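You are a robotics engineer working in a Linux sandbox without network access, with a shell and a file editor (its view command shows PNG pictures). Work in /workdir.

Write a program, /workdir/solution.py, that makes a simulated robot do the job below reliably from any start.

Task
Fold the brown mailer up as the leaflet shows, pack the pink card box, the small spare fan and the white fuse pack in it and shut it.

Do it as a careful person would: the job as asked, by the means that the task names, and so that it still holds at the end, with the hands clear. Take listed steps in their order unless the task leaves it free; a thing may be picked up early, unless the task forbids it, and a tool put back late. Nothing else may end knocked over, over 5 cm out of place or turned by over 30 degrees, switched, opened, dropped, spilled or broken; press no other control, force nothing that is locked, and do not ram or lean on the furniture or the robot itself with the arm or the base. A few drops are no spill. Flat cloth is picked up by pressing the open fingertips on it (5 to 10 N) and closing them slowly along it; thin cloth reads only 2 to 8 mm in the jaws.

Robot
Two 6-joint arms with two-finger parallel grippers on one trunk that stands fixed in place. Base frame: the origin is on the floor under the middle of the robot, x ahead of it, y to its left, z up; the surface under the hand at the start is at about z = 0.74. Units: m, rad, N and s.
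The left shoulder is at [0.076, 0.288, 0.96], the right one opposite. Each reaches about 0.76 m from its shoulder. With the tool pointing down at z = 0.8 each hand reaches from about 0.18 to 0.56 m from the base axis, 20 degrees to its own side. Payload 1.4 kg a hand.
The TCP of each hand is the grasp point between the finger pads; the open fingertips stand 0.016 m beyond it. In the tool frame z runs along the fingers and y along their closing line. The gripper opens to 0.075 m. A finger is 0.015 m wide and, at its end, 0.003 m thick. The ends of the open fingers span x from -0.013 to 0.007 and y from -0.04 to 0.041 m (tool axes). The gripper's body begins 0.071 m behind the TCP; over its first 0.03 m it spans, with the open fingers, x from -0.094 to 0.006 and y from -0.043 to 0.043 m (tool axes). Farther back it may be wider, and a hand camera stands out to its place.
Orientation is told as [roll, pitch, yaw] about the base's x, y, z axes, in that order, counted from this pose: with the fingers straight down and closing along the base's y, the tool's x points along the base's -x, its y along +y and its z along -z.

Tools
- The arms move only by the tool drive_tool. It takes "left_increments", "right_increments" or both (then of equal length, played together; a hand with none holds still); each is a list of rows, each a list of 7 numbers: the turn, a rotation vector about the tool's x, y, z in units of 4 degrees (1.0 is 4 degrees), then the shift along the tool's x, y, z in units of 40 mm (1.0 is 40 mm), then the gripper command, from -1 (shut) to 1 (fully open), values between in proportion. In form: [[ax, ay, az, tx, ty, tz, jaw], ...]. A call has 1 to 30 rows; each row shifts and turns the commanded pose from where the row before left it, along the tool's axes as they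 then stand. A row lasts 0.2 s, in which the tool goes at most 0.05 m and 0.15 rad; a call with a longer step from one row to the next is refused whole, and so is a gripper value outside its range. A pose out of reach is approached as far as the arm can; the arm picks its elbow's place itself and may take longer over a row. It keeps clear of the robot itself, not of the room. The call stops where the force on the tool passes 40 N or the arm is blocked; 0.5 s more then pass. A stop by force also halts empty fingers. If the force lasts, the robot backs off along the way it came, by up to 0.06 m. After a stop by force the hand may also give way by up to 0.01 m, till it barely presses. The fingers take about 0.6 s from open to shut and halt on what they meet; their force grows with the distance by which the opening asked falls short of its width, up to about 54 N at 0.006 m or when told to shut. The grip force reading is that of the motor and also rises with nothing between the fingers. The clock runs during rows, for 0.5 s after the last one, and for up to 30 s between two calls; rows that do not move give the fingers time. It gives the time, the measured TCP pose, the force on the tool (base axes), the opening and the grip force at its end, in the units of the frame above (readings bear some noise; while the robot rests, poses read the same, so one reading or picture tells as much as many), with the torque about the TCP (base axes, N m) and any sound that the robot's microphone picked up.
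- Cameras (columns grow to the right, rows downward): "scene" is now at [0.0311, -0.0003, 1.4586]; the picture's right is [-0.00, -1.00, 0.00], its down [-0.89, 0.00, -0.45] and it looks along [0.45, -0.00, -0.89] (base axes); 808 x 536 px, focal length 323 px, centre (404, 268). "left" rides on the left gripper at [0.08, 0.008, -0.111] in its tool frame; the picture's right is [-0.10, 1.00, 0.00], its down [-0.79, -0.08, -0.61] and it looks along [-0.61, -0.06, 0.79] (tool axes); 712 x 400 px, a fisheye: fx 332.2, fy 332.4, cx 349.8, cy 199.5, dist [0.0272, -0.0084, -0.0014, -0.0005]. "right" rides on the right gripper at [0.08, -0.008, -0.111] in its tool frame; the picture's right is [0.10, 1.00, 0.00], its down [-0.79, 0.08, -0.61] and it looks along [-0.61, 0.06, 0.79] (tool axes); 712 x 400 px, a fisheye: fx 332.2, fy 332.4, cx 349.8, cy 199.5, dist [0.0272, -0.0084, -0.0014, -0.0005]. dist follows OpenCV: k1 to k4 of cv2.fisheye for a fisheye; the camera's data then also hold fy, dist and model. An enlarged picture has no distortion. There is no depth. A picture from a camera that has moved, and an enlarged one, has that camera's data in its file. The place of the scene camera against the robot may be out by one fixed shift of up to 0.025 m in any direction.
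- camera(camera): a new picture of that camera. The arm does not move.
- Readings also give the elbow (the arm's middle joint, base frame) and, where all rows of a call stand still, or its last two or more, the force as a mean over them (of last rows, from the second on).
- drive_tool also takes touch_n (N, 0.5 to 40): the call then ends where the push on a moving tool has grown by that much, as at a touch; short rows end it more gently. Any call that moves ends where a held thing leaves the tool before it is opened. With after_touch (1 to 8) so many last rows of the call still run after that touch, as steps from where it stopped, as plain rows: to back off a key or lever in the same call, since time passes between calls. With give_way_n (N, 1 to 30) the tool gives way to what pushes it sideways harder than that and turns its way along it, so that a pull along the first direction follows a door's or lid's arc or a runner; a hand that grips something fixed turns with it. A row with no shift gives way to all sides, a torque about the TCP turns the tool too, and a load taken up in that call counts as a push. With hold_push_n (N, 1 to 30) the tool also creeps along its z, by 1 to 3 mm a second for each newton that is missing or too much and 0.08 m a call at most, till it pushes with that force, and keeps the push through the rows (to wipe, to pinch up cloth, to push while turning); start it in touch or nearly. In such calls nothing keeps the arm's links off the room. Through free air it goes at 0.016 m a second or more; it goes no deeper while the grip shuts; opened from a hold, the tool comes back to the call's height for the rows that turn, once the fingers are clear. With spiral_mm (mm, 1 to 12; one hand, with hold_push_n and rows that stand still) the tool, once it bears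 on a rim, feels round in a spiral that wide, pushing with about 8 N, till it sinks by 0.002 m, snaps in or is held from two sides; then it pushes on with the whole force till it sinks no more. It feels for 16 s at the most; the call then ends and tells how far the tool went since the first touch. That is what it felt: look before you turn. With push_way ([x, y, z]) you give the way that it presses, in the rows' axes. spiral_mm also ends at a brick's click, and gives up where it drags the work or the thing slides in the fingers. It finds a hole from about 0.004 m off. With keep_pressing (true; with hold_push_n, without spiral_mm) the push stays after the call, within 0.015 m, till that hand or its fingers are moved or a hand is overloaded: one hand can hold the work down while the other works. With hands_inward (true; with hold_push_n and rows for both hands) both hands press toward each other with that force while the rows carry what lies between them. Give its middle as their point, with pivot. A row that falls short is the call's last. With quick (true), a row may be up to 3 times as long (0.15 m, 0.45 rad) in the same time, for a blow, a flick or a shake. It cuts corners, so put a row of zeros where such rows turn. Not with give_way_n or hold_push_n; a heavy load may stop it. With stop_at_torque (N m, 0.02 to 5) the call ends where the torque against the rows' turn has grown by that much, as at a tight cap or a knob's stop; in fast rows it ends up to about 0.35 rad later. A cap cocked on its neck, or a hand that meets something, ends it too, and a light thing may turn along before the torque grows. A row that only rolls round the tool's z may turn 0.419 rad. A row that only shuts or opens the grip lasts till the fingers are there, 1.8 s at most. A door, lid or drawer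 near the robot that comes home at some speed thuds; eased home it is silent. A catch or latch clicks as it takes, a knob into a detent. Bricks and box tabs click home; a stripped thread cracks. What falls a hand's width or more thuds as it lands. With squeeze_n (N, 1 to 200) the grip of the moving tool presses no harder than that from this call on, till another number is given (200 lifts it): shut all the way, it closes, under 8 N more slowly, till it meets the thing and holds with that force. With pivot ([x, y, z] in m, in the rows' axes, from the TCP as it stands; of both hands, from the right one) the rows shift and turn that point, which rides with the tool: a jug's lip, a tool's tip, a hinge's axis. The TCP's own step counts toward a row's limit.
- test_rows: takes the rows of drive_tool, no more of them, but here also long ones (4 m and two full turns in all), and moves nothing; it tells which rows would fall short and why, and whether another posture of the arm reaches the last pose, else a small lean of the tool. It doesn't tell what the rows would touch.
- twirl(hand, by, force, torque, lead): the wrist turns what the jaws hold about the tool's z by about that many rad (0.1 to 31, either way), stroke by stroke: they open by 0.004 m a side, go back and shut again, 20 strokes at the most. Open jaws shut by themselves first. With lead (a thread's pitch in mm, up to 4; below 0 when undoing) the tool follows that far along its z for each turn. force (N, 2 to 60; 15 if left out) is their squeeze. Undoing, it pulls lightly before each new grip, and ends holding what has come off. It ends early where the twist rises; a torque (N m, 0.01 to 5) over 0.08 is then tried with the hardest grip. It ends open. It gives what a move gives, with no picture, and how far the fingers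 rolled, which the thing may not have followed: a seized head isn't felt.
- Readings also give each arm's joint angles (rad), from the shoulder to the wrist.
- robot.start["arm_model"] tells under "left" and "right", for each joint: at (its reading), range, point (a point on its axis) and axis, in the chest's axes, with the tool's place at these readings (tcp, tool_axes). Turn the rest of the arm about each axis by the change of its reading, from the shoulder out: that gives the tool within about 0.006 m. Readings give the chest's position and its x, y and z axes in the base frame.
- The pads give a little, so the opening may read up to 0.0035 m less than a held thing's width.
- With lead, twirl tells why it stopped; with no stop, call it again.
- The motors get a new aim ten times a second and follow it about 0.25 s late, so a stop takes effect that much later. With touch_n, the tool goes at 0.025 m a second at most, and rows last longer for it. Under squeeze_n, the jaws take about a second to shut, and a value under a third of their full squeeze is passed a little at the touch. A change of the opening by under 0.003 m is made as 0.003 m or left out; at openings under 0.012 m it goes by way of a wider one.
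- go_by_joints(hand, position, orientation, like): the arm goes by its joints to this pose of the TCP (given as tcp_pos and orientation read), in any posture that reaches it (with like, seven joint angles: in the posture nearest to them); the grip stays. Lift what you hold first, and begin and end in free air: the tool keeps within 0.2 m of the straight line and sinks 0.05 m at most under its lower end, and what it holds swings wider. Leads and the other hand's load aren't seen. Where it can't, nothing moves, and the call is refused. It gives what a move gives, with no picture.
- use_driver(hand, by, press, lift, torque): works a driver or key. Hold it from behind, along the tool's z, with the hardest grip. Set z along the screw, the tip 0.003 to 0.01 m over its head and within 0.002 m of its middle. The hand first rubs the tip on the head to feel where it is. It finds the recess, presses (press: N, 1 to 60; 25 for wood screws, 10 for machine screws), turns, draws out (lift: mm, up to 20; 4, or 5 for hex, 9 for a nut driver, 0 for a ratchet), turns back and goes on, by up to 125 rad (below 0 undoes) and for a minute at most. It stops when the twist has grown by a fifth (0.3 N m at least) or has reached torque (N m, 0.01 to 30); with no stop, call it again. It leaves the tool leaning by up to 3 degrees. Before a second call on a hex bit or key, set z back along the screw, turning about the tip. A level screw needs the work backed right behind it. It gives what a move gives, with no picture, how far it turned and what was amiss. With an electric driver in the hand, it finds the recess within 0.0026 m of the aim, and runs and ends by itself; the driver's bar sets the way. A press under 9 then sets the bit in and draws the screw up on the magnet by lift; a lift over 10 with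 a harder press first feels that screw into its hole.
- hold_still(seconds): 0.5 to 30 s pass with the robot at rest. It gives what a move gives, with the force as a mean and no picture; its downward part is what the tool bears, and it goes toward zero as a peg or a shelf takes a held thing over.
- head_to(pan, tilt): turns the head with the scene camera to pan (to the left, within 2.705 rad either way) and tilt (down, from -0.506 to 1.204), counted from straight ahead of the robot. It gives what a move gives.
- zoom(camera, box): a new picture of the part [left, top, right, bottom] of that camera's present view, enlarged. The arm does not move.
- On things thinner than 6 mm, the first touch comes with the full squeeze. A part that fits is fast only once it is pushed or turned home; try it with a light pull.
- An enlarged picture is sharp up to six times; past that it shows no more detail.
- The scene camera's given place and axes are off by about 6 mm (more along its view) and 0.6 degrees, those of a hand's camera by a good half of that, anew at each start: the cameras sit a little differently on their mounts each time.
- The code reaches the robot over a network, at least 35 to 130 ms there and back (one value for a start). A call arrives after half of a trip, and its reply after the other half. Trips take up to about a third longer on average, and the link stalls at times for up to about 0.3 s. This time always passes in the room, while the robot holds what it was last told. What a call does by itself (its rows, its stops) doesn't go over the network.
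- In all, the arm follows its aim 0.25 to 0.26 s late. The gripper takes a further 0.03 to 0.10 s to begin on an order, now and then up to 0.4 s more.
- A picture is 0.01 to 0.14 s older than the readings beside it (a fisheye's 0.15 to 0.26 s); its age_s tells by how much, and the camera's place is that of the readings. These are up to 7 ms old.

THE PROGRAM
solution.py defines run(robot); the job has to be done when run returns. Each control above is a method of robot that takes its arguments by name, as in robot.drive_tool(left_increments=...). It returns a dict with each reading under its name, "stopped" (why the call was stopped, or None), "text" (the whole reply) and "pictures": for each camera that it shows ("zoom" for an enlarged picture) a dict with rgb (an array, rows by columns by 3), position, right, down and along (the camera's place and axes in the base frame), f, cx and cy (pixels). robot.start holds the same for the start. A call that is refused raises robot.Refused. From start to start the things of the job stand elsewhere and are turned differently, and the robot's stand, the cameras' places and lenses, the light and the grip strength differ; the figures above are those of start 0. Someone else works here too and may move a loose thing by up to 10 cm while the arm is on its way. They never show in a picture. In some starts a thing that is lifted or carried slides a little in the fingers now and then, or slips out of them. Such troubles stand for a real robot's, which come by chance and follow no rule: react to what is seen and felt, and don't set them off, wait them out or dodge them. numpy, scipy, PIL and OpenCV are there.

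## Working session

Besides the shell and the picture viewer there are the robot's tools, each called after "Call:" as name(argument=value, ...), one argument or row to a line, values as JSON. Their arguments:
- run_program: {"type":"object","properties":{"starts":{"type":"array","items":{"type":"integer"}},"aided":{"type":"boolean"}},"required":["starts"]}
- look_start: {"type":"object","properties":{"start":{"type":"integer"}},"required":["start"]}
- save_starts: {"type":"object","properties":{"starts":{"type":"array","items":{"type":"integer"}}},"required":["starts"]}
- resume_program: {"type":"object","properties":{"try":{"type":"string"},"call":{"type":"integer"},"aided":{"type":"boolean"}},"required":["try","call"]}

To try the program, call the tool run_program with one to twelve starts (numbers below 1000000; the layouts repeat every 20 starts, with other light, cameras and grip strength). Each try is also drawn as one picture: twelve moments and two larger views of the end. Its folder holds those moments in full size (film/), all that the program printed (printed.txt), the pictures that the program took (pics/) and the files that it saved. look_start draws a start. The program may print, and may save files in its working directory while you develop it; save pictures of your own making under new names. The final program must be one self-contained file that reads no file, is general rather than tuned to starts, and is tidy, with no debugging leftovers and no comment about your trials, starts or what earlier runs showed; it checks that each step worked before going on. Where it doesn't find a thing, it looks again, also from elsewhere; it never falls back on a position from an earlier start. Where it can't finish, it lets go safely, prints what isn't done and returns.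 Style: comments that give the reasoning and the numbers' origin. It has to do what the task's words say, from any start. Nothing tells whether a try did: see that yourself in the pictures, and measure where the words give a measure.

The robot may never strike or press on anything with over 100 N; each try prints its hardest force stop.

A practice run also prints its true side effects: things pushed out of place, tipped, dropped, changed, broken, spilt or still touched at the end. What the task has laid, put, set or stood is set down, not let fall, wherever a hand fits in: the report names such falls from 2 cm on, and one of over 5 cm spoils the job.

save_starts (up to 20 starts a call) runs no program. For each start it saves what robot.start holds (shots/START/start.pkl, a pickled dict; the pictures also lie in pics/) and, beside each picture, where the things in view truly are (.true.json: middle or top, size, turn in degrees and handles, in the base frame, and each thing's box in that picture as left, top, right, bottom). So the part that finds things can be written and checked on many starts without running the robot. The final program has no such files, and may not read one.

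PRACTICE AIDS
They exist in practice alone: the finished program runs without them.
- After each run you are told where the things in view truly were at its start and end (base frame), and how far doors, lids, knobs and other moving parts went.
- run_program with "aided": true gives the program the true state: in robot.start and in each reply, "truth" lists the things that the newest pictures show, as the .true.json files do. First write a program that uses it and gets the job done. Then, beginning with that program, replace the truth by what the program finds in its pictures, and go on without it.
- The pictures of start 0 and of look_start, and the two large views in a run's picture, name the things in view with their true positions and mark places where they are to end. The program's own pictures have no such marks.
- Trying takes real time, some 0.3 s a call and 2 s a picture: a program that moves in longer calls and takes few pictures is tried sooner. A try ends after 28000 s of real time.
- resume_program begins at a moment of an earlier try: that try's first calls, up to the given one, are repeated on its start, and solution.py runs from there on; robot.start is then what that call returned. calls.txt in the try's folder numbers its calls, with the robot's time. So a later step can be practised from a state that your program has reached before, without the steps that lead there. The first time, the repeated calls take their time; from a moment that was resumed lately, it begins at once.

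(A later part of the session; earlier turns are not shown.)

```bash
cd /workdir; cat src/p4_motion.py
```

```text
# ------------------------------------------------------------------------------------------ moving

FRICTION_LAG = vec(5, 15, 10, 10, 9, 8)*1e-3  # how far (rad) each joint stays behind its command
STIFFNESS = vec(80, 80, 80, 10, 10, 10)  # N m per rad, from pressing on the table
BACKLASH = 0.0034  # the first joint has this much play (rad) that its reading does not show
SAG = vec(0, 3.5, 9, 8.5, 0, 0)*1e-3  # nor do the readings show how far (rad) the arm's weight bends the joints
NO_FORCE = np.zeros(3)


def tip_offset(finger, gap):
    """From the TCP to one fingertip (1 or -1, along the tool's y) or to the point between the tips (0)."""
    return vec(0, finger*(max(gap, 0)/2 + 1.5), 16)


class Arm:
    """Turns paths of the true fingertips, with the force that they are to exert, into rows for drive_tool."""

    def __init__(self, hand, start):
        self.hand, self.gap, self.trail, self.unsure = hand, 75., [], False
        self.set_errors(*np.zeros((3, 6)))
        self.read(start)
        self.mount = Frame(*self.measured).inverted().times(told_camera(start['pictures'][hand]))
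        self.restart(self.measured)

    def set_errors(self, offset, base, camera):
        """Each joint's offset, and how the arm's foot and its camera sit off their given places."""
        R = turn(base[3:])
        self.offset, self.camera_error = offset, camera
        self.base = Frame(shoulder(self.hand) + base[:3] - R @ shoulder(self.hand), R)

    def read(self, reply):
        R = Rotation.from_euler('xyz', reply[self.hand + '_orientation']).as_matrix() @ DOWN
        self.measured = (1000*np.array(reply[self.hand + '_tcp_pos']), R)
        self.opening = 1000*reply[self.hand + '_opening']
        self.force = -np.array(reply[self.hand + '_force'])

    def restart(self, sent):
        """Plan on from where the arm is, and from the pose that the robot now takes as its command."""
        self.sent, self.push = sent, NO_FORCE
        self.goal = self.actual()
        self.q = self.solve(*self.goal)
        self.lag = inverse(self.hand, *self.sent) - inverse(self.hand, *self.measured)

    def joint_error(self, q):
        return self.offset + SAG*weight_load(self.hand, q)

    def solve(self, p, R):
        return inverse(self.hand, self.base.local(p), self.base.R.T @ R)

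    def spare(self, p, R):
        """How far (rad) the joints' readings stay from their limits at a true pose of the TCP."""
        return margin(self.solve(p, R) - self.offset)

    def reach(self, tip, R):
        return self.spare(tip - 16*R[:, 2], R)

    def miss(self, p, R):
        """By how much (mm) the joints' limits keep the TCP from a pose."""
        q = within_limits(self.solve(p, R) - self.offset) + self.offset
        return np.linalg.norm(self.base.point(forward(self.hand, q)[0]) - p)

    def joints(self, measured=None):
        """The joint readings for a measured pose, less the play of the first joint."""
        q = inverse(self.hand, *(measured or self.measured))
        q[0] -= BACKLASH*np.clip((inverse(self.hand, *self.sent)[0] - q[0])/FRICTION_LAG[0], -1, 1)
        return q

    def actual(self, q=None):
        q = self.joints() if q is None else q
        p, R = forward(self.hand, q + self.joint_error(q))
        return self.base.point(p), self.base.R @ R

    def camera(self, q):
        return Frame(*self.actual(q)).times(self.mount.nudged(self.camera_error))

    def tip(self, finger=0):
        p, R = self.actual()
        return p + R @ tip_offset(finger, self.opening)

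    def spheres(self, step=None):
        p, R, gap = (*self.goal, self.gap) if step is None else step[:3]
        return arm_spheres(self.hand, inverse(self.hand, p, R), gap)

    def compliance(self, tip, R):
        """The matrix that turns a force on the fingertips into their give (mm)."""
        _, _, P, A = chain(self.hand, inverse(self.hand, tip - 16*R[:, 2], R))
        levers = np.cross(A, tip - P)
        return levers.T @ (levers/STIFFNESS[:, None])/1000

    def shortfall(self, way):
        """The force along a direction that would make up for what the tips lag behind their goal."""
        p, R = self.goal
        tip = p + 16*R[:, 2]
        return (tip - self.tip()) @ way/(way @ self.compliance(tip, R) @ way)

    def plan(self, ways, frame):
        """A path of (TCP, axes, gap, force, finger), one entry for each row, through the waypoints.

        A waypoint may give: p (the tip's place) or by (its shift), R, gap (below 0 grips), F (the force
        to exert), f (which fingertip is meant), frame, step (mm a row) or n (rows), and joints (go
        there by the joints instead of straight). What it does not give stays as it is.
        """
        path, (p, R), gap, force, finger = [], self.goal, self.gap, self.push, 0
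        for way in ways:
            at = way.get('frame', frame)
            mirror = round(np.linalg.det(at.R))
            finger = mirror*way['f'] if 'f' in way else finger
            tip = p + R @ tip_offset(finger, gap)
            to = at.point(way['p']) if 'p' in way else tip + at.R @ way.get('by', (0, 0, 0))
            to_R, to_gap = at.R @ way['R']*(1, mirror, 1) if 'R' in way else R, way.get('gap', gap)
            to_force = at.R @ way['F'] if 'F' in way else force
            if way.get('joints'):
                q = inverse(self.hand, p, R)
                change = inverse(self.hand, to - to_R @ tip_offset(finger, to_gap), to_R) - q
                # No row then shifts by over 36 mm or turns by over 0.12 rad, well within the robot's limits.
                n = int(max(abs(change) @ (600, 600, 520, 290, 200, 90)/45, abs(change).sum()/0.2)) + 1
                while True:
                    poses = [forward(self.hand, q + change*k/n) for k in range(n + 1)]
                    if all(np.linalg.norm(a[0] - b[0]) < 36 and np.linalg.norm(rotvec(a[1].T @ b[1])) < 0.11
                           for a, b in zip(poses, poses[1:])):
                        break
                    n += 1 + n//5
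                path += [(*pose, to_gap, to_force, finger) for pose in poses[1:]]
            else:
                spin = rotvec(R.T @ to_R)
                n = way.get('n', max(np.linalg.norm(to - tip)/way.get('step', 20), np.linalg.norm(spin)/0.09, 1))
                # The soft wrist turns by about 0.025 rad for each newton, so forces are built up in steps too.
                n = int(np.ceil(max(n, np.linalg.norm(to_force - force)/2.5) - 1e-6))
                for k in np.arange(1, n + 1)/n:
                    Rk, gap_k = R @ turn(spin*k), gap + (to_gap - gap)*k if finger else to_gap
                    path.append((tip + (to - tip)*k - Rk @ tip_offset(finger, gap_k), Rk, gap_k,
                                 force + (to_force - force)*k, finger))
            p, R, gap, force = path[-1][:4]
        return path

    def rows(self, path):
        """Each command leads the wanted joint angles by their friction lag and by their give under the force."""
        rows, self.trail = [], []
        for p, R, gap, force, finger in path:
            q = self.solve(p, R)
            _, _, P, A = chain(self.hand, q)
            give = np.cross(A, p + R @ tip_offset(finger, gap) - P) @ force/1000/STIFFNESS
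            self.lag = np.clip(self.lag + 2*(q + give - self.q), -FRICTION_LAG, FRICTION_LAG)
            self.q = q + give
            p0, R0 = self.sent
            p1, R1 = forward(self.hand, within_limits(q - self.joint_error(q) + self.lag + give))
            spin, shift = rotvec(R0.T @ R1), R0.T @ (p1 - p0)
            # A row beyond 50 mm or 0.15 rad would be refused; the next row makes up for what is cut off.
            cut = max(1, np.linalg.norm(shift)/49, np.linalg.norm(spin)/0.148)
            rows.append([*np.degrees(spin/cut)/4, *shift/cut/40, np.clip(gap/37.5 - 1, -1, 1)])
            self.sent = (p0 + R0 @ shift/cut, R0 @ turn(spin/cut))
            self.trail.append(self.sent)
            self.goal, self.gap, self.push = (p, R), gap, force
        return np.array(rows).tolist()


def other_hand(hand):
    return 'left' if hand == 'right' else 'right'


class Body:
    """Both arms, and what they have to keep clear of."""

    def __init__(self, robot):
        self.robot, self.sounds = robot, []
        self.arms = {hand: Arm(hand, robot.start) for hand in SIDE}
        self.table, self.mailer, self.items, self.carried = None, None, things_to_pack(), None

    def obstacles(self, but=None):
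        things = [item.solid() for item in self.items if item.pose is not None and item is not but]
        return self.table.solids() + things + (mailer_solids(self.mailer) if self.mailer else [])

    def parked(self, hand):
        """Out of the scene camera's view of the table. The hand reaches 60 mm farther out than its tips."""
        return dict(p=vec(215, SIDE[hand]*np.clip(self.table.ends[hand] - 80, 380, 470), 950), R=DOWN, frame=WORLD)

    def note(self, reply):
        for arm in self.arms.values():
            arm.read(reply)
        self.sounds += re.findall(r'heard: (.*)', reply['text'])
        return reply

    def wait(self, seconds):
        self.note(self.robot.hold_still(seconds=seconds))

    def move(self, frame, options=None, **ways):
        """Takes one hand or both through their waypoints (see Arm.plan); options go to drive_tool."""
        paths = {hand: self.arms[hand].plan(way, frame) for hand, way in ways.items()}
        count = max(map(len, paths.values()))
        for hand, path in paths.items():
            path += [path[-1]]*(count - len(path))
            if max(self.arms[hand].miss(*step[:2]) for step in path) > 12:
                raise Trouble(f'a place is beyond the reach of the {hand} arm')
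        self.check(paths)  #D
        standing = {hand: [(*arm.goal, arm.gap, arm.push, 0)]*count for hand, arm in self.arms.items()}
        done = 0
        while done < count:
            reply = self.drive({hand: path[done:done + 30] for hand, path in paths.items()}, options)
            if 'out of reach' in reply['text']:
                # The call has ended at that row, with the command somewhat short of it. Parking sets it anew.
                row = int(re.search(r'out of reach.*?row (\d+)', reply['text'])[1])
                for arm in map(self.arms.get, paths):
                    arm.restart(arm.trail[row - 1])
                    arm.unsure = True
                raise Trouble('an arm came too near the robot itself')
            if not reply['stopped']:
                done += 30
                continue
            for arm in self.arms.values():
                arm.restart(arm.measured)  # this is what a stop makes of both arms' commands
            if 'left the tool' not in reply['stopped'] or self.carried:
                raise Trouble(reply['stopped'].split(';')[0])
            # Card that bends in the jaws can pass for lost. The forces are built up again and the move goes on;
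            # a true loss shows at the next look.
            done += int(re.search(r'row (\d+)', reply['stopped'])[1]) - 1
            steps = {hand: path[max(done - 1, 0)] for hand, path in {**standing, **paths}.items()}
            self.drive({hand: [(p, R, gap, force*k, finger) for k in np.linspace(0, 1, 7)]
                        for hand, (p, R, gap, force, finger) in steps.items()})

    def drive(self, paths, options=None):
        rows = {hand + '_increments': self.arms[hand].rows(path) for hand, path in paths.items()}
        return self.note(self.robot.drive_tool(**rows, **(options or {})))

    def route(self, hand, frame, goal, enough=25):
        """Waypoints to a goal through free air: the simplest of many routes that keeps clear, or else the clearest."""
        arm, solids, other = self.arms[hand], self.obstacles(), self.arms[other_hand(hand)].spheres()
        goal = {'gap': arm.gap, 'frame': frame, **goal, 'F': NO_FORCE, 'joints': True}
        (p, R0), (q, R1, *_) = arm.goal, arm.plan([dict(goal, joints=False, n=1)], frame)[-1]
        tight = min(arm.spare(p, R0), 0.03) - 0.015

        def room(step):
            return clearance(arm.spheres(step), solids, other) if arm.spare(*step[:2]) > tight else -1000

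        def via(tcp, R):
            return dict(goal, p=tcp + R @ tip_offset(0, 0), R=R, f=0, frame=WORLD)

        def routes():
            yield []
            aside = vec(-30, 70*SIDE[hand], 40)
            for d0, d1 in [(60*UP, 60*UP), (-60*R0[:, 2], -60*R1[:, 2]), (aside, aside), (130*UP, 130*UP)]:
                yield from ([via(q + d1, R1)], [via(p + d0, R0)], [via(p + d0, R0), via(q + d1, R1)])
            yield [dict(goal, **self.parked(hand))]
            for d0, d1 in np.random.default_rng(0).normal((-20, 40*SIDE[hand], 60), 55, (25, 2, 3)):
                yield from ([via(p + d0, R0), via(q + d1, R1)], [via(p + d0, R0), dict(goal, **self.parked(hand))])

        # Next to the start and the goal a route cannot be clearer than they are themselves.
        enough = min(enough, clearance(arm.spheres(), solids, other) - 2, room((q, R1, goal['gap'])) - 2)
        best = (-np.inf, None)
        for vias in routes():
            if all(arm.reach(way['p'], way['R']) > 0.05 for way in vias):
                least = np.inf
                for step in arm.plan(vias + [goal], frame):
                    least = min(least, room(step))
                    if least <= best[0]:
                        break
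                best = max(best, (least, vias), key=lambda route: route[0])
                if best[0] >= enough:
                    break
        if best[0] < min(enough, 12): say('   CLOSE', hand, round(best[0]), round(enough), len(best[1]))  #D
        if best[0] < min(enough - 6, 3) or enough < -500:
            raise Trouble(f'the {hand} arm finds no free way')
        return best[1] + [goal]

    def travel(self, hand, frame, goal):
        self.move(frame, **{hand: self.route(hand, frame, goal)})

    def park(self, *hands):
        for hand in hands or SIDE:
            arm = self.arms[hand]
            if np.linalg.norm(arm.goal[0] + 16*arm.goal[1][:, 2] - self.parked(hand)['p']) > 15:
                self.travel(hand, WORLD, self.parked(hand))
            # In free air an arm comes to rest within 12 mm of its command, so more means that it is not as thought.
            if arm.unsure or np.linalg.norm(arm.measured[0] - arm.sent[0]) > 20:
                say('   RESYNC', hand, arm.measured[0] - arm.sent[0])  #D
                angles = Rotation.from_matrix(arm.sent[1] @ DOWN).as_euler('xyz')
                self.note(self.robot.go_by_joints(hand=hand, position=(arm.sent[0]/1000).tolist(),
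                                                  orientation=angles.tolist()))
                arm.unsure = False
```

```bash
cd /workdir; cat src/p5_cell.py src/p6_slide.py
```

```text
# ------------------------------------------------------------------------- looking and calibrating

class Cell(Body):
    """The robot together with what it has seen."""

    def __init__(self, robot):
        super().__init__(robot)
        self.scene, self.scene_error, self.doubts = None, np.zeros(6), []

    @property
    def box(self):
        return on_table(self.mailer['x'], self.mailer['y'], self.mailer['yaw'])

    def angle(self, name):
        return self.mailer.get(name, 0)

    def expect(self, box=None, otherwise=(), **angles):
        """Notes how a move should leave the mailer. The next look also tries the state before, and 'otherwise'."""
        self.doubts.append(self.mailer)
        self.mailer = {**self.mailer, **angles, **({} if box is None else dict(zip(('x', 'y', 'yaw'), flat_pose(box))))}
        self.doubts += [{**self.mailer, **other} for other in otherwise]

    def distance_to(self, pose):
        """How far the mailer's walls, some 130 mm from its middle, are from where they would be at that pose."""
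        x, y, yaw = flat_pose(self.box) - pose
        return np.linalg.norm((x, y, 130*rad(wrap(yaw))))

    def overview(self):
        picture = self.robot.camera(camera='scene')['pictures']['scene']
        self.scene = View(picture, told_camera(picture).nudged(self.scene_error))
        return self.scene

    def close_up(self, point, radius):
        """An enlarged part of the scene camera's picture. The head stays still, so one correction holds for all."""
        size, middle = self.scene.size, self.scene.project(point)
        half = size/size[1]*self.scene.focal[0]*radius/self.scene.camera.local(point)[2]
        middle = np.clip(middle, half, size - half)
        box = [int(v) for v in (*(middle - half), *(middle + half))]
        picture = self.robot.zoom(camera='scene', box=box)['pictures']['zoom']
        return View(picture, told_camera(picture).nudged(self.scene_error))

    def mailer_view(self, states):
        uv = self.scene.project(edge_points([solid for state in states for solid in mailer_solids(state)]))
        ray = vec(*((uv.min(0) + uv.max(0))/2 - self.scene.centre)/self.scene.focal, 1)
        depth = self.scene.camera.local(self.box.origin)[2]
        half = (np.ptp(uv, axis=0)/2*self.scene.size[1]/self.scene.size).max()*depth/self.scene.focal[0]
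        return self.close_up(self.scene.camera.point(ray*depth), min(half + 25, 450))

    def hand_view(self, hand):
        """A picture of a hand's camera, and the joint angles that go with it."""
        self.wait(0.5)  # this camera's pictures are up to 0.26 s old
        arm, picture = self.arms[hand], self.robot.camera(camera=hand)['pictures'][hand]
        tool = told_camera(picture).times(arm.mount.inverted())
        q = arm.joints((tool.origin, tool.R))
        return View(picture, arm.camera(q)), q

    def views(self):
        """The table as the scene camera sees it and then, for as long as more is asked for, as the hands' do."""
        self.park()
        yield self.overview()
        for hand, s in SIDE.items():
            for y, bearing in ((330, 180), (130, 180 - 30*s)):
                self.travel(hand, WORLD, dict(p=(self.table.edge + 40, s*y, 930), R=leaning(bearing, 5)))
                yield self.hand_view(hand)[0]
            self.park(hand)

    def survey(self):
        """Finds the table, the leaflet and the flat blank. At first the arms may hide the table's ends."""
        self.note(self.robot.head_to(pan=0, tilt=1.05))
        self.mailer, self.doubts, self.table = None, [], Table(self.overview())
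        self.park()
        self.table = Table(self.overview())
        for view in self.views():
            state, share = search_mailer(view, dict(x=self.table.edge + 180, y=0, yaw=0), 180, 400)
            if share > 0.6:
                self.mailer = state
                self.park()
                return self.look(x=15, y=15)
        raise Trouble('the flat mailer was not found')

    def look(self, **spread):
        """Finds the mailer again, and measures the creases that are in doubt or are named with their spread."""
        states = [self.mailer, *self.doubts[::-1]]
        changed = {name: 10 for name in PANELS if np.ptp([state.get(name, 0) for state in states])}
        spread = {'x': 8, 'y': 8, 'yaw': 4, **changed, **spread}

        def best_fit(states):
            view = self.mailer_view(states)
            fits = [fit_mailer(view, state, spread) for state in states]
            # A state that hides from the camera is not taken before the expected one.
            return min(((misfit(view, fit[0], self.table) + 60*bool(i), *fit) for i, fit in enumerate(fits)),
                       key=lambda fit: fit[0])

        wrong, state, sure, found = best_fit(states)
        self.seen(wrong, state, sure, found)  #D
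        if wrong > 1500 or found.sum() < 25:
            # It may have slipped, or somebody may have moved it.
            view = self.overview()
            for _ in range(2):
                states = [search_mailer(view, state, 60, 220)[0] for state in states]
            wrong, state, sure, found = best_fit(states)
            self.seen(wrong, state, sure, found)  #D
        if wrong > 4000 or found.sum() < 25:
            raise Trouble('the mailer does not look as it should')
        self.mailer, self.doubts = state, []

    def confirm(self, **spread):
        """A last look with the hand close by, as somebody may have moved the mailer while it was on its way."""
        before = flat_pose(self.box)
        self.look(**spread)
        if self.distance_to(before) > 20:
            raise Trouble('the mailer is no longer where it was')

    def viewpoints(self, hand, count=14):
        """Poses from which the hand's camera sees the blank, with joint angles as unlike each other as can be."""
        rng, arm, found = np.random.default_rng(1), self.arms[hand], []
        solids, other = self.obstacles(), self.arms[other_hand(hand)].spheres()
        corners = self.box.point([(s*u, v, 0) for s in (-1, 1) for u, v in (
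            (220, -46), (220, 46), (133, -97), (133, 97), (132, 175), (60, 265), (60, -115))])
        corners = corners[corners[:, 0] > self.table.edge + 5]
        for _ in range(8000):
            tip = rng.uniform((280, -250, 810), (580, 250, 930)) + (0, 80*SIDE[hand], 0)
            R = leaning(*rng.uniform((-180, 0, -180), (180, 60, 180)))
            if arm.reach(tip, R) > 0.15:
                q = arm.solve(tip - 16*R[:, 2], R)
                camera = arm.camera(q)
                # The hand fills the lower middle of the picture, and edges seen at a flat angle tell little.
                x, y, z = camera.local(corners).T
                seen = (z > 0) & (abs(x) < 1.4*z) & (y > -0.6*z) & (y < np.where(abs(x) > 0.6*z, 0.6, 0.1)*z)
                seen &= np.linalg.norm(corners - camera.origin, axis=1) < 1.9*(camera.origin[2] - TABLE)
                if seen.sum() >= 5 and clearance(arm_spheres(hand, q, 75), solids, other) > 45:
                    found.append((seen.sum(), q, dict(p=tip, R=R, gap=75)))
        if len(found) < count:
            raise Trouble(f'the {hand} hand cannot see the blank')
        found.sort(key=lambda view: -view[0])
        found = [view for view in found if view[0] >= min(8, found[:5*count][-1][0])]
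        Q, chosen = np.array([q for _, q, _ in found])*(1.5, 2, 1.5, 1, 1, 0.7), [0]
        while len(chosen) < count:
            chosen.append(np.linalg.norm(Q[:, None] - Q[chosen], axis=2).min(1).argmax())
        tour = [min(chosen, key=lambda i: Q[i, 5])]
        while len(tour) < count:
            tour.append(min(set(chosen) - set(tour), key=lambda i: np.linalg.norm(Q[i] - Q[tour[-1]])))
        return [found[i][2] for i in tour]

    def calibrate(self):
        """Each hand looks at the flat blank from many poses, and its outline tells where the camera truly was.

        One fit then gives the errors of both arms and the blank's true place, and that in turn the scene
        camera's error.
        """
        self.survey()
        views, first = [], self.box
        for hand in SIDE:
            for goal in self.viewpoints(hand):
                self.travel(hand, WORLD, goal)
                views.append((hand, *self.hand_view(hand)))
            self.park(hand)
            self.look()
            if self.distance_to(flat_pose(first)) > 2:
                raise Trouble('the blank was moved during the calibration')
        for _, view, _ in views:
            state = search_mailer(view, self.mailer, 12, 70)[0]
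            view.camera = first.times(on_table(state['x'], state['y'], state['yaw']).inverted()).times(view.camera)
        # The usual sizes of each arm's errors (see Arm.set_errors; rad and mm) and of the blank's (mm and degrees).
        usual = np.r_[np.tile([0.025]*6 + [7, 3, 3, 0.004, 0.01, 0.004] + [3.5]*3 + [0.006]*3, 2), 20, 20, 0.5]
        x = np.zeros(39)

        def apply(x):
            for arm, errors in zip(self.arms.values(), (x*usual)[:36].reshape(2, 3, 6)):
                arm.set_errors(*errors)
            return on_table(*flat_pose(first) + (x*usual)[36:])

        def residuals(x):
            to_seen = self.box.times(apply(x).inverted())
            return np.concatenate([x] + [weight @ camera.nudge_to(to_seen.times(self.arms[hand].camera(q)))
                                         for hand, q, camera, weight in sights])

        # The second pass starts each picture from the first one's result, which frees any that had settled wrongly.
        for spread in ((15, 0.06), (10, 0.03)):
            sights = []
            for hand, view, q in views:
                camera, information, found = fit_camera(view, self.mailer, spread)
                # Play and friction scatter the hand by another 0.7 mm and 3 mrad from pose to pose.
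                covariance = np.linalg.inv(information) + np.diag(np.repeat((0.7, 0.003), 3)**2)
                if found.sum() > 110:
                    sights.append((hand, q, camera, np.linalg.cholesky(np.linalg.inv(covariance)).T))
            if min(sum(sight[0] == hand for sight in sights) for hand in SIDE) < 7:
                raise Trouble('too few pictures show the blank')
            fit = least_squares(residuals, x, loss='soft_l1', f_scale=2, ftol=1e-4)
            x = fit.x
            self.mailer = dict(zip(('x', 'y', 'yaw'), flat_pose(apply(x))))
            for hand, view, q in views:
                view.camera = self.arms[hand].camera(q)
            self.calibrated(sights, fit, usual)  #D
        for arm in self.arms.values():
            arm.restart(arm.sent)
        view = self.mailer_view([self.mailer])
        told = view.camera.nudged(-self.scene_error)
        view.camera = self.box.times(first.inverted()).times(view.camera)
        self.scene_error = told.nudge_to(fit_camera(view, self.mailer, (15, 0.01))[0])
        self.table = Table(self.overview())


# -------------------------------------------------------------------------- sliding the flat blank
# Flat card cannot be pinched off the table, and a finger pressed on it slips before it does. So a
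# closed fingertip of each hand stands on the table against its outline and pushes it.

CENTROID = vec(0, 60, 0)  # the flat blank's centre of area
GYRATION = 130  # the mean distance of its area from there, which weighs turning against sliding


def pushing_places():
    """Points of the outline with the ways in which a finger there can push: two in a nook, one on an edge."""
    half = [((133.2, 53.3), (-1, 0), (0, -1)), ((133.2, -53.3), (-1, 0), (0, 1)),
            ((101, 119), (-0.52, -0.86), (-0.67, 0.74)), ((73, 209.3), (-0.31, -0.95), (-1, 0)),
            ((220.3, 28), (-1, 0)), ((220.3, -28), (-1, 0)), ((195, 47.4), (0, -1)), ((195, -47.4), (0, 1)),
            ((60, -115), (0, 1)), ((35, 270.5), (0, -1)), ((131.7, 175), (-1, 0))]
    return [(np.array(point)*(s, 1), np.array(ways)*(s, 1)) for s in (1, -1) for point, *ways in half]


def centroid(pose):
    return on_table(*pose).point(CENTROID)[:2]


def blank_pose(centre, yaw):
    return vec(*(centre - (rz(yaw) @ CENTROID)[:2]), yaw)


def can_push(places, poses):
    """Whether pushes at these places, without friction, can make up what the table sets against this move."""
    pushes = np.array([(*way, np.cross(vec(*point, 0) - CENTROID, (*way, 0))[2]/GYRATION)
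                       for point, ways in places for way in ways]).T
    for a, b in zip(poses, poses[1:]):
        need = vec(*(centroid(b) - centroid(a)) @ rz(a[2])[:2, :2], rad(b[2] - a[2])*GYRATION)
        need /= np.linalg.norm(need)
        forces, left_over = nnls(pushes, need)
        if left_over > 0.08 or forces.sum() > 4:
            return False
    return True


def tip_edges():
    """Points along the edges of the closed fingers' last 13 mm, in tool axes."""
    end = np.array([(6.5, 3, 16), (6.5, -3, 16), (-6, -3, 16), (-6, 3, 16)])
    above = np.array([(6.5, 5.5, 3), (6.5, -5.5, 3), (-19, -5.5, 3), (-19, 5.5, 3)])
    return np.vstack([*np.linspace(end, np.roll(end, 1, 0), 80), *np.linspace(end, above, 80)])


TIP_EDGES = tip_edges()


def overhang(R, ways):
    """How far the fingers lean out over the card's top edge in the worst of these ways, for each mm of height."""
    points = TIP_EDGES @ R.T
    heights, ahead = points[:, 2] - points[:, 2].min(), points @ ways.T
    return (ahead[heights < CARD].max(0) - ahead[heights < CARD/2].max(0)).max()/(CARD/2)


def headings(tips):
    steps = np.diff(tips, axis=0)
    return steps/(np.linalg.norm(steps, axis=1)[:, None] + 1)


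class Slider(Cell):
    PRESSURE = 2.2  # N on the table; with much less, the joints' friction may keep a tip off it

    def finger_path(self, hand, place, poses, solids):
        """How a fingertip can stay at this place of the blank through these poses, or None.

        Gives its points, its orientation and the arm's spheres along the way.
        """
        arm, (point, ways) = self.arms[hand], place
        # The closed tips are about 12 by 6 mm. They come down 5 mm clear of the card.
        away = vec(*np.linalg.lstsq(ways, -np.ones(len(ways)), rcond=None)[0], 0)
        tips = np.array([on_table(*pose).point(vec(*point, 0) + away*clear)
                         for pose, clear in zip([poses[0], *poses], [11] + [6]*len(poses))])
        if tips[:, 0].min() < self.table.edge + 10 or np.linalg.norm(tips - shoulder(hand), axis=1).max() > 690:
            return None
        pushes = np.array([rz(pose[2]) @ (*way, 0) for pose in (poses[0], poses[-1]) for way in ways])
        inward, ends, choices = rz(bearing_of(shoulder(hand) - tips.mean(0))), tips[[0, -1]], []
        for lean, aside, roll in itertools.product((-10, 0, 7, 14, 22, 30), (0, 8, -8), range(-105, 106, 21)):
            R = inward @ ry(lean) @ rx(aside) @ leaning(0, 0, roll)
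            # A face that hangs far over the card rides up on it.
            over = overhang(R, pushes)
            if over < 0.65 and all(arm.reach(tip, R) > 0.08 for tip in ends):
                # The table's friction, about as large as the pressure, must not pull the tip down into it:
                # then a small error in height would make the finger either jam or lose touch.
                give = min(UP @ arm.compliance(tip, R) @ (UP - way) for tip, way in zip(tips[1:], headings(tips)[1:]))
                if give > 1.6:
                    choices.append((min(give, 3) - 5*max(over, 0.25), R, over, give))
        for _, R, over, give in sorted(choices, key=lambda choice: -choice[0])[:4]:
            spheres = [arm.spheres((tip - 16*R[:, 2], R, 0)) for tip in tips]
            if all(arm.reach(tip, R) > 0.04 for tip in (*tips, *ends + 36*UP)) \
                    and min(min(clearance(s, solids), clearance(s, [STAND]) - 12) for s in spheres) > 12:
                return tips + (6.3*abs(R[2, 0]) + 3*abs(R[2, 1]))*UP, R, spheres, over, give
        return None

    def next_stroke(self, goal, rng, failed):
        """Of many moves of the blank, the one that leaves least to do and that the two fingers can make."""
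        now = flat_pose(self.box)
        turned, shifted = wrap(goal[2] - now[2]), centroid(goal) - centroid(now)
        moves = [(shifted*share + side, np.clip(turned, -most, most))
                 for share in (1, 0.6, 0.3, 0) for most in (60, 45, 30, 18, 0)
                 for side in (np.zeros(2), *rng.normal(0, min(45, 0.6*abs(turned) + 5), (3, 2)))]
        outline = edge_points(mailer_solids(dict(x=0, y=0, yaw=0)))[::3] - TABLE*UP
        solids = [item.solid() for item in self.items if item.pose is not None] + self.table.solids()[2:]

        def to_do(move):
            return np.hypot(np.linalg.norm(shifted - move[0]), rad(turned - move[1])*1.5*GYRATION)

        def room(pose):
            return clearance(np.c_[on_table(*pose).point(outline), np.zeros(len(outline))], solids)

        # Nooks guide the blank better than edges do, and the more so the farther apart they lie.
        places = pushing_places()
        pairs = [(i, k) for i, k in itertools.permutations(range(len(places)), 2)
                 if len(places[i][1]) + len(places[k][1]) > 2 and not {('left', i), ('right', k)} & failed]
        pairs.sort(key=lambda pair: -100*sum(len(places[i][1]) for i in pair)
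                   - np.linalg.norm(places[pair[0]][0] - places[pair[1]][0]))
        for shift, spin in sorted(moves, key=to_do):
            length = np.linalg.norm(shift) + 200*rad(abs(spin))
            poses = [blank_pose(centroid(now) + shift*k, now[2] + spin*k)
                     for k in np.linspace(0, 1, int(length/45) + 3)]
            if length < 3 or min(map(room, poses[1:])) < min(12, room(now) - 1) \
                    or centroid(poses[-1])[0] < self.table.edge + 80:
                continue
            path = functools.cache(lambda hand, i: self.finger_path(hand, places[i], poses, solids))
            for i, k in pairs:
                crossed = any((rz(pose[2]) @ (*places[i][0] - places[k][0], 0))[1] < -30 for pose in poses)
                if not crossed and can_push((places[i], places[k]), poses) and path('left', i) and path('right', k) \
                        and min(clearance(a, other=b) for a, b in zip(path('left', i)[2], path('right', k)[2])) > 25:
                    say('   stroke', now, '->', poses[-1], places[i][0], places[k][0], np.round(path('left', i)[3:] + path('right', k)[3:], 2).tolist())  #D
                    return {'left': (*path('left', i)[:2], i), 'right': (*path('right', k)[:2], k)}, poses
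        raise Trouble('there is no way to slide the blank')

    def stroke(self, paths, poses):
        """Pushes the blank from pose to pose for as long as it follows; gives the hands that lost it."""
        offsets, down = {hand: np.zeros(3) for hand in paths}, -self.PRESSURE*UP
        self.move(WORLD, **{hand: [dict(p=tips[0] + 6*UP, n=3), dict(p=tips[0], F=down, n=3)]
                            for hand, tips in paths.items()})
        heights = {hand: self.arms[hand].tip()[2] for hand in paths}
        for k, pose in enumerate(poses):
            rows = int(max(np.linalg.norm(tips[k + 1] - tips[k]) for tips in paths.values())/6) + 2
            ways = {}
            for hand, tips in paths.items():
                # Each stretch makes up for the lag of the last.
                lag = tips[k] - self.arms[hand].tip()
                say(f'      {hand[0]} lag', lag, 'along', round(lag @ headings(tips)[max(k - 1, 0)], 1), 'off', offsets[hand])  #D
                offsets[hand] = (offsets[hand] + 0.6*vec(*lag[:2], 2*min(lag[2] - 0.5, 0))).clip(-15, 15)
                ways[hand] = [dict(F=down + self.PRESSURE*headings(tips)[k], n=2),
                              dict(p=tips[k + 1] + offsets[hand], n=rows)]
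            self.move(WORLD, **ways)
            if k:
                self.expect(on_table(*pose))
                self.look()
                if self.distance_to(pose) > 25:
                    break
        say('      end lags', *[tips[k + 1] - self.arms[hand].tip() for hand, tips in paths.items()], 'off by', round(self.distance_to(pose)), k + 1, len(poses))  #D
        riding = [hand for hand in paths if self.arms[hand].tip()[2] > heights[hand] + 1.8]
        # The lead is taken back before the fingers rise, or they would spring forward.
        self.move(WORLD, **{hand: [dict(p=self.arms[hand].tip(), F=down, n=3), dict(by=4*UP, F=NO_FORCE, n=2),
                                   dict(by=26*UP, n=3)] for hand in paths})
        return riding or list(paths) if self.distance_to(pose) > 25 else []

    def slide_blank(self, goal, is_there):
        rng, failed = np.random.default_rng(len(self.troubles)), set()
        for _ in range(14):
            self.park()
            self.look()
            self.rep('slid')  #D
            if is_there():
                return
            fingers, poses = self.next_stroke(goal, rng, failed)
            for hand, (tips, R, _) in fingers.items():
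                self.travel(hand, WORLD, dict(p=tips[0] + 30*UP, R=R, gap=0))
            self.look()
            if self.distance_to(poses[0]) < 4:
                lost = self.stroke({hand: finger[0] for hand, finger in fingers.items()}, poses)
                # A place where a finger has failed is not tried again till the blank lies otherwise.
                failed = failed if self.distance_to(poses[0]) < 50 else set()
                failed |= {(hand, fingers[hand][2]) for hand in lost}
        raise Trouble('the blank could not be slid to the edge of the table')
```

```bash
cd /workdir; sed -n 1,270p src/p7_fold.py
```

```text
# ----------------------------------------------------------------------------------------- folding
# Unless s says otherwise, the left hand holds the mailer and the right one works on it. The tools'
# orientations were chosen so that the hands, with their cameras, clear the card and each other.

class Hold:
    """A hand's pinch on the wall whose foot is at 'foot', in the mailer's frame mirrored by s."""
    HEIGHT = 31

    def __init__(self, wall, hand, s, foot, R, tipped):
        self.wall, self.hand, self.s, self.foot, self.R = wall, hand, s, vec(*foot, 0), R
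        self.tipped = tipped  # the pose that raises the flat side flap at the far end off the table
        self.outward = 2*(wall == 'front')  # past upright, the front wall would be in the way of an inner wall

    def pose(self, lift=0, outward=0, sideways=0):
        """outward leans the front wall away from the lid; sideways turns the whole mailer about v."""
        return dict(p=self.foot + rx(outward) @ (self.HEIGHT*UP) + lift*UP, R=ry(sideways) @ rx(outward) @ self.R)


def worker(s):
    return 'right' if s > 0 else 'left'


def end(s):
    return 'R' if s > 0 else 'L'


def front_hold(s=1):
    return Hold('front', worker(-s), s, (-55, -51.5), leaning(180, 22), (40, 25, -12))


def side_tool(lean, pitch=22):
    """Jaws across the right wall, with the camera toward the front."""
    return ry(lean) @ rx(pitch) @ axes(-UP, x=(0, -1, 0))


def side_hold():
    return Hold('side', 'right', 1, (85, 0), side_tool(0), (12, 0, 13))


def side_angles(s, outer, top, inner):
    return {'outer' + end(s): outer, 'top' + end(s): top, 'inner' + end(s): inner}


def on_inner_wall(outer, rolled, r=37):
    """A fingertip on the right inner wall, r from its crease. Of the two creases that roll, the top's gives first."""
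    top = min(0.85*rolled, 85)
    return panel('innerR', **side_angles(1, outer, top, rolled - top)).point((158.1 + r, 0, -2.9))


def raising(outer, force=1):
    """The upper finger under the straight side flap."""
    return dict(p=on_inner_wall(outer, 0), R=side_tool(60), f=1, F=force*vec(-sind(outer), 0, cosd(outer)), step=8)


def backed_off(way, distance):
    return dict(way, p=way['p'] - distance*way['R'][:, 2])


def behind(frame, point, R):
    """Closed fingertips, 12.6 by 6 mm, against the outer face of a panel at that point of it."""
    out = -frame.R[:, 2]
    return dict(p=frame.point((*point, 0)) + out*(6.3*abs(out @ R[:, 0]) + 3*abs(out @ R[:, 1]) + CARD/2), R=R)


def across(frame, point, slant):
    """Jaws on both faces of a panel, coming from its right side and slanted toward its far end."""
    return dict(p=frame.point((*point, 0)),
                R=frame.R @ axes((-cosd(slant), -sind(slant), 0), x=(sind(slant), -cosd(slant), 0)))


def leaning_at(share, first, last):
    return leaning(*np.add(first, np.clip(share, 0, 1)*np.subtract(last, first)))


class Folder(Slider):
    def pinch(self, hand, frame, grip, gap, widths, what, options=None):
        """Closes the jaws on card. One layer reads about 2 mm, and empty jaws 0."""
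        self.move(frame, options, **{hand: [dict(grip, gap=gap, step=10), dict(gap=-5, n=6)]})
        self.rep('pinched ' + what, hand)  #D
        if not widths[0] < self.arms[hand].opening < widths[1]:
            raise Trouble(f'the jaws did not close on the {what}')

    def release(self, hand, gap=45):
        """Lets go, draws the fingers back and parks the arm."""
        arm = self.arms[hand]
        if self.hold and self.hold.hand == hand:
            self.hold = None
        self.move(WORLD, dict(squeeze_n=200), **{hand: [dict(F=NO_FORCE), dict(gap=gap, n=5)]})
        for by in (-70*arm.goal[1][:, 2], 40*UP - 40*arm.goal[1][:, 2], 70*UP, -35*arm.goal[1][:, 2]):
            if min(arm.spare(*step[:2]) for step in arm.plan([dict(by=by)], WORLD)) > 0.02:
                self.move(WORLD, **{hand: [dict(by=by, step=14)]})
                break
        self.park(hand)

    def take(self, hold):
        """Pinches a wall. A hand that holds the front wall keeps the mailer still till the other has the side."""
        if self.hold and (self.hold.wall, self.hold.hand) == (hold.wall, hold.hand):
            return
        if self.hold and (hold.wall == 'front' or self.hold.hand == hold.hand):
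            self.release(self.hold.hand)
        self.look()
        gap, widths = (45, (0.8, 5)) if hold.wall == 'front' else (36, (4, 14))
        self.travel(hold.hand, self.box.mirrored(hold.s), dict(backed_off(hold.pose(), 70), gap=gap))
        self.confirm()
        self.pinch(hold.hand, self.box.mirrored(hold.s), hold.pose(), gap, widths, 'wall', dict(squeeze_n=200))
        before, self.hold = self.hold, hold
        if before:
            self.release(before.hand)

    def held_box(self):
        """Where the holding hand feels the mailer to be."""
        hold, arm = self.hold, self.arms[self.hold.hand]
        tip, normal = arm.tip(), arm.actual()[1][:, 1]
        up = UP - normal*normal[2]
        yaw = bearing_of(normal) - bearing_of(hold.s*hold.R[:, 1]*(hold.s, 1, 1))
        foot = tip - up*(tip[2] - TABLE - CARD/2)/up[2]
        return on_table(*(foot - rz(yaw) @ (hold.foot*(hold.s, 1, 1)))[:2], yaw)

    def move_holder(self, *ways):
        self.move(self.held_box().mirrored(self.hold.s), **{self.hold.hand: ways})
        if self.arms[self.hold.hand].opening < 0.8:
            raise Trouble('the wall has slipped out of the jaws')

    def press_down(self, outward=3):
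        """12 N on the wall keep the mailer from sliding or tipping under the other hand's work."""
        self.move_holder(dict(self.hold.pose(0, outward), step=6), dict(F=-12*UP))

    def carry(self, goal, lift=6, outward=0):
        """Takes the held mailer to a pose, just clear of the table, and sees whether it is there."""
        hold, to = self.hold, on_table(*goal).mirrored(self.hold.s)
        for _ in range(3):
            self.move_holder(dict(hold.pose(lift, outward), F=NO_FORCE, step=7),
                             dict(hold.pose(lift, outward), frame=to, step=12), dict(hold.pose(), frame=to, step=5))
            self.expect(self.held_box())
            self.rep('carried', hold.hand); say('   held', flat_pose(self.box))  #D
            self.look(back=4, lid=6)
            # The wall may have slid along in the jaws.
            along = int(hold.wall == 'side')
            hold.foot[along] = self.box.mirrored(hold.s).local(self.arms[hold.hand].tip())[along]
            if self.distance_to(goal) < 15:
                return
        raise Trouble('the mailer does not follow the hand')

    def sweep(self, hand, frame, at, stops, force, most, extra=lambda a: NO_FORCE):
        """Follows the arc at(angle) from stop to stop. How hard to push along it is learnt from the lag."""
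        def way(a):
            d = at(a + 0.5)['p'] - at(a - 0.5)['p']
            return d/np.linalg.norm(d)

        for a0, a1 in zip(stops, stops[1:]):
            self.move(frame, **{hand: [dict(at(a), F=force*way(a) + extra(a), step=8)
                                       for a in np.linspace(a0, a1, max(2, int(abs(a1 - a0)/4)) + 1)[1:]]})
            self.rep(f'sweep {a1:.0f} f{force:.1f}', hand, frame=frame, f=at(a1).get('f', 0))  #D
            force = np.clip(force + 0.8*self.arms[hand].shortfall(frame.R @ way(a1)), 0, most)

    def fold_front(self):
        """With the front wall over the table's edge, one finger gets under it and lays it over."""
        # The x at which the finger meets the wall's edge: clear of the table, and with the hand clear of the cabinet.
        least, most = max(self.table.edge - 50, 231), max(self.table.edge - 10, 240)

        def is_there():
            x, y, _ = self.box.point((50, -115, 0))
            return least < x < most and abs(y + 50) < 45 and abs(flat_pose(self.box)[2] + 87) < 6

        self.slide_blank(vec((least + most)/2 + 112, 0, -87), is_there)
        pitch = np.interp(least, (231, 250), (13.5, 17))
        self.travel('left', self.box, dict(p=(-55, 55, 50), R=axes((0.95, 0, -1), y=(0, 1, 0)), gap=75))
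        self.travel('right', self.box, dict(p=(50, -118, 40), gap=75, f=1,
                                            R=axes((-0.4, sind(pitch), -cosd(pitch)), x=(1, 0, 0))))
        self.confirm()
        self.expect(front=85, otherwise=[dict(front=45)])
        box = self.box

        def at(a):
            # The wall's edge first rides on the finger's flat side, and from 73 on the tip pushes its face.
            v, z = (-46 - 62.5*cosd(a), -14 + 62.5*sind(a)) if a < 73 else (-51.5 - 48*cosd(a), 48*sind(a))
            return dict(p=vec(50, v, z), step=4, f=1)

        self.move(box, left=[dict(p=(-55, 55, 10)), dict(p=(-55, 55, 2), step=3), dict(F=-20*UP)])
        self.move(box, right=[dict(p=(50, -124, 15), f=1, step=8), dict(p=(50, -124, -13), step=8),
                              dict(p=(50, -111, -13), F=(0, 4, 0), step=3),
                              *[dict(at(a), F=(0, 3, 3*cosd(a))) for a in range(5, 76, 5)]])
        self.rep('front 75', 'right', f=1)  #D
        # At about 136 its ears come down on the side flaps.
        self.sweep('right', box, at, (75, 85, 96, 108, 120, 132, 143), 3.5, 7)
        self.rep('front top', 'right', f=1)  #D
        self.wait(10)
        self.move(box, right=[*[dict(at(a), F=NO_FORCE) for a in range(136, 60, -8)], dict(p=(50, -100, 100))])
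        self.move(box, left=[dict(F=NO_FORCE), dict(by=(-30, 0, 100))])
        self.park()
        self.look()
        self.rep('front')  #D
        if self.angle('front') < 70:
            raise Trouble('the front wall does not stay up')
        self.take(front_hold())

    def crease_back(self):
        """Breaks the back crease: the right hand holds the back wall flat while the left one lifts the base.

        A fresh crease is stiffer than a broken one, so a pull on the lid would bend the lid's crease instead.
        """
        self.take(front_hold())
        self.carry(vec(np.clip(self.table.edge + 50, 370, 400), -15, -106), 25, 15)
        self.travel('right', self.box, dict(p=(70, 76, 50), R=leaning(45, 32, 70), gap=0))
        self.move(self.box, right=[dict(p=(50, 76, 12)), dict(p=(50, 76, 4), step=3), dict(F=-9*UP)])
        self.expect(back=24)
        held = self.held_box()

        def at(a, force=0):
            # The front wall hardly turns: its crease gives way as the base rises.
            return dict(self.hold.pose(0, -a/8), F=force*vec(0, sind(a), cosd(a)), step=8,
                        frame=held.nudged(np.r_[held.R @ (0, 103*(1 - cosd(a)), 103*sind(a)), 0, 0, 0]))

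        self.move(held, left=[at(a, 1.5) for a in np.linspace(0, 64, 13)[1:]])
        self.rep('base up', 'left')  #D
        self.wait(6)
        self.move(held, left=[at(a) for a in np.linspace(64, 30, 7)[1:]])
        self.move(self.box, right=[dict(F=NO_FORCE), dict(by=(30, 0, 45)), dict(by=(110, -10, 30))])
        self.park('right')
        self.move(held, left=[at(a) for a in range(25, -1, -5)])
        self.expect(self.held_box())
        self.look(lid=5)
        if self.angle('back') < 14:
            raise Trouble('the back crease did not break')

    def fold_back(self):
        """The right hand pinches the lid and lays the back wall over with it, then stands both upright."""
        self.take(front_hold())
        self.carry(vec(np.clip(self.table.edge + 60, 395, 425), 20, -131), 25, 15)
        self.press_down(22)  # the front wall leans out of the lid's way
        self.mailer['front'] = 68
        self.look(back=6, lid=6)
        box, first = self.box, self.angle('back')

        def grip(back, lid):
            return across(panel('lid', back=back, lid=lid), (60, 180), 40)

        def at(back):
            return grip(back, np.interp(back, (25, 60, 95, 160), (0, -5, -8, -62)))

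        def toward_crease(back):
            return -np.interp(back, (25, 55), (0, 4))*vec(0, cosd(back), sind(back))

        self.travel('right', box, dict(backed_off(grip(first, self.angle('lid')), 70), gap=70))
        self.pinch('right', box, grip(first, self.angle('lid')), 70, (0.8, 5), 'lid')
        # From 136 on the ears press on the side flaps and are bent backward.
        self.expect(front=87, back=85, lid=-15, back_earR=-20, back_earL=-20,
                    otherwise=[dict(back=55, lid=-5, back_earR=0, back_earL=0)])
        stops = [first] + [a for a in (45, 62, 80, 98, 110, 122, 134, 145, 153, 160, 160, 160) if a > first + 8]
        self.sweep('right', box, at, stops, 1, 14, toward_crease)
        self.wait(25)
        self.rep('held', 'right')  #D
        # Folding has bent the lid backward; a moment on the other side of straight takes most of that out.
        self.move(box, right=[dict(grip(back, lid), F=NO_FORCE, step=8)
                              for back, lid in ((145, -52), (130, -40), (115, -25), (100, -5), (90, 8))])
        self.wait(4)
        self.move(box, right=[dict(grip(90, -12), step=8)])
        self.release('right')
        self.press_down(0)
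        self.look()
        if self.angle('back') < 72:
            raise Trouble('the back wall does not stay up')

    def fold_ear(self, s, ear):
        """Closed fingers push an ear round to 156, and it springs back to 90."""
        hand, box, back = worker(s), self.box.mirrored(s), ear == 'back_ear'
        leans = ((6, 60, 60), (-36, 60, 88)) if back else ((-25, 48, 75), (16, 50, 25))

        def at(a, force=0):
            frame = panel(ear + 'R', front=85, back=self.angle('back'), **{ear + 'R': a})
```

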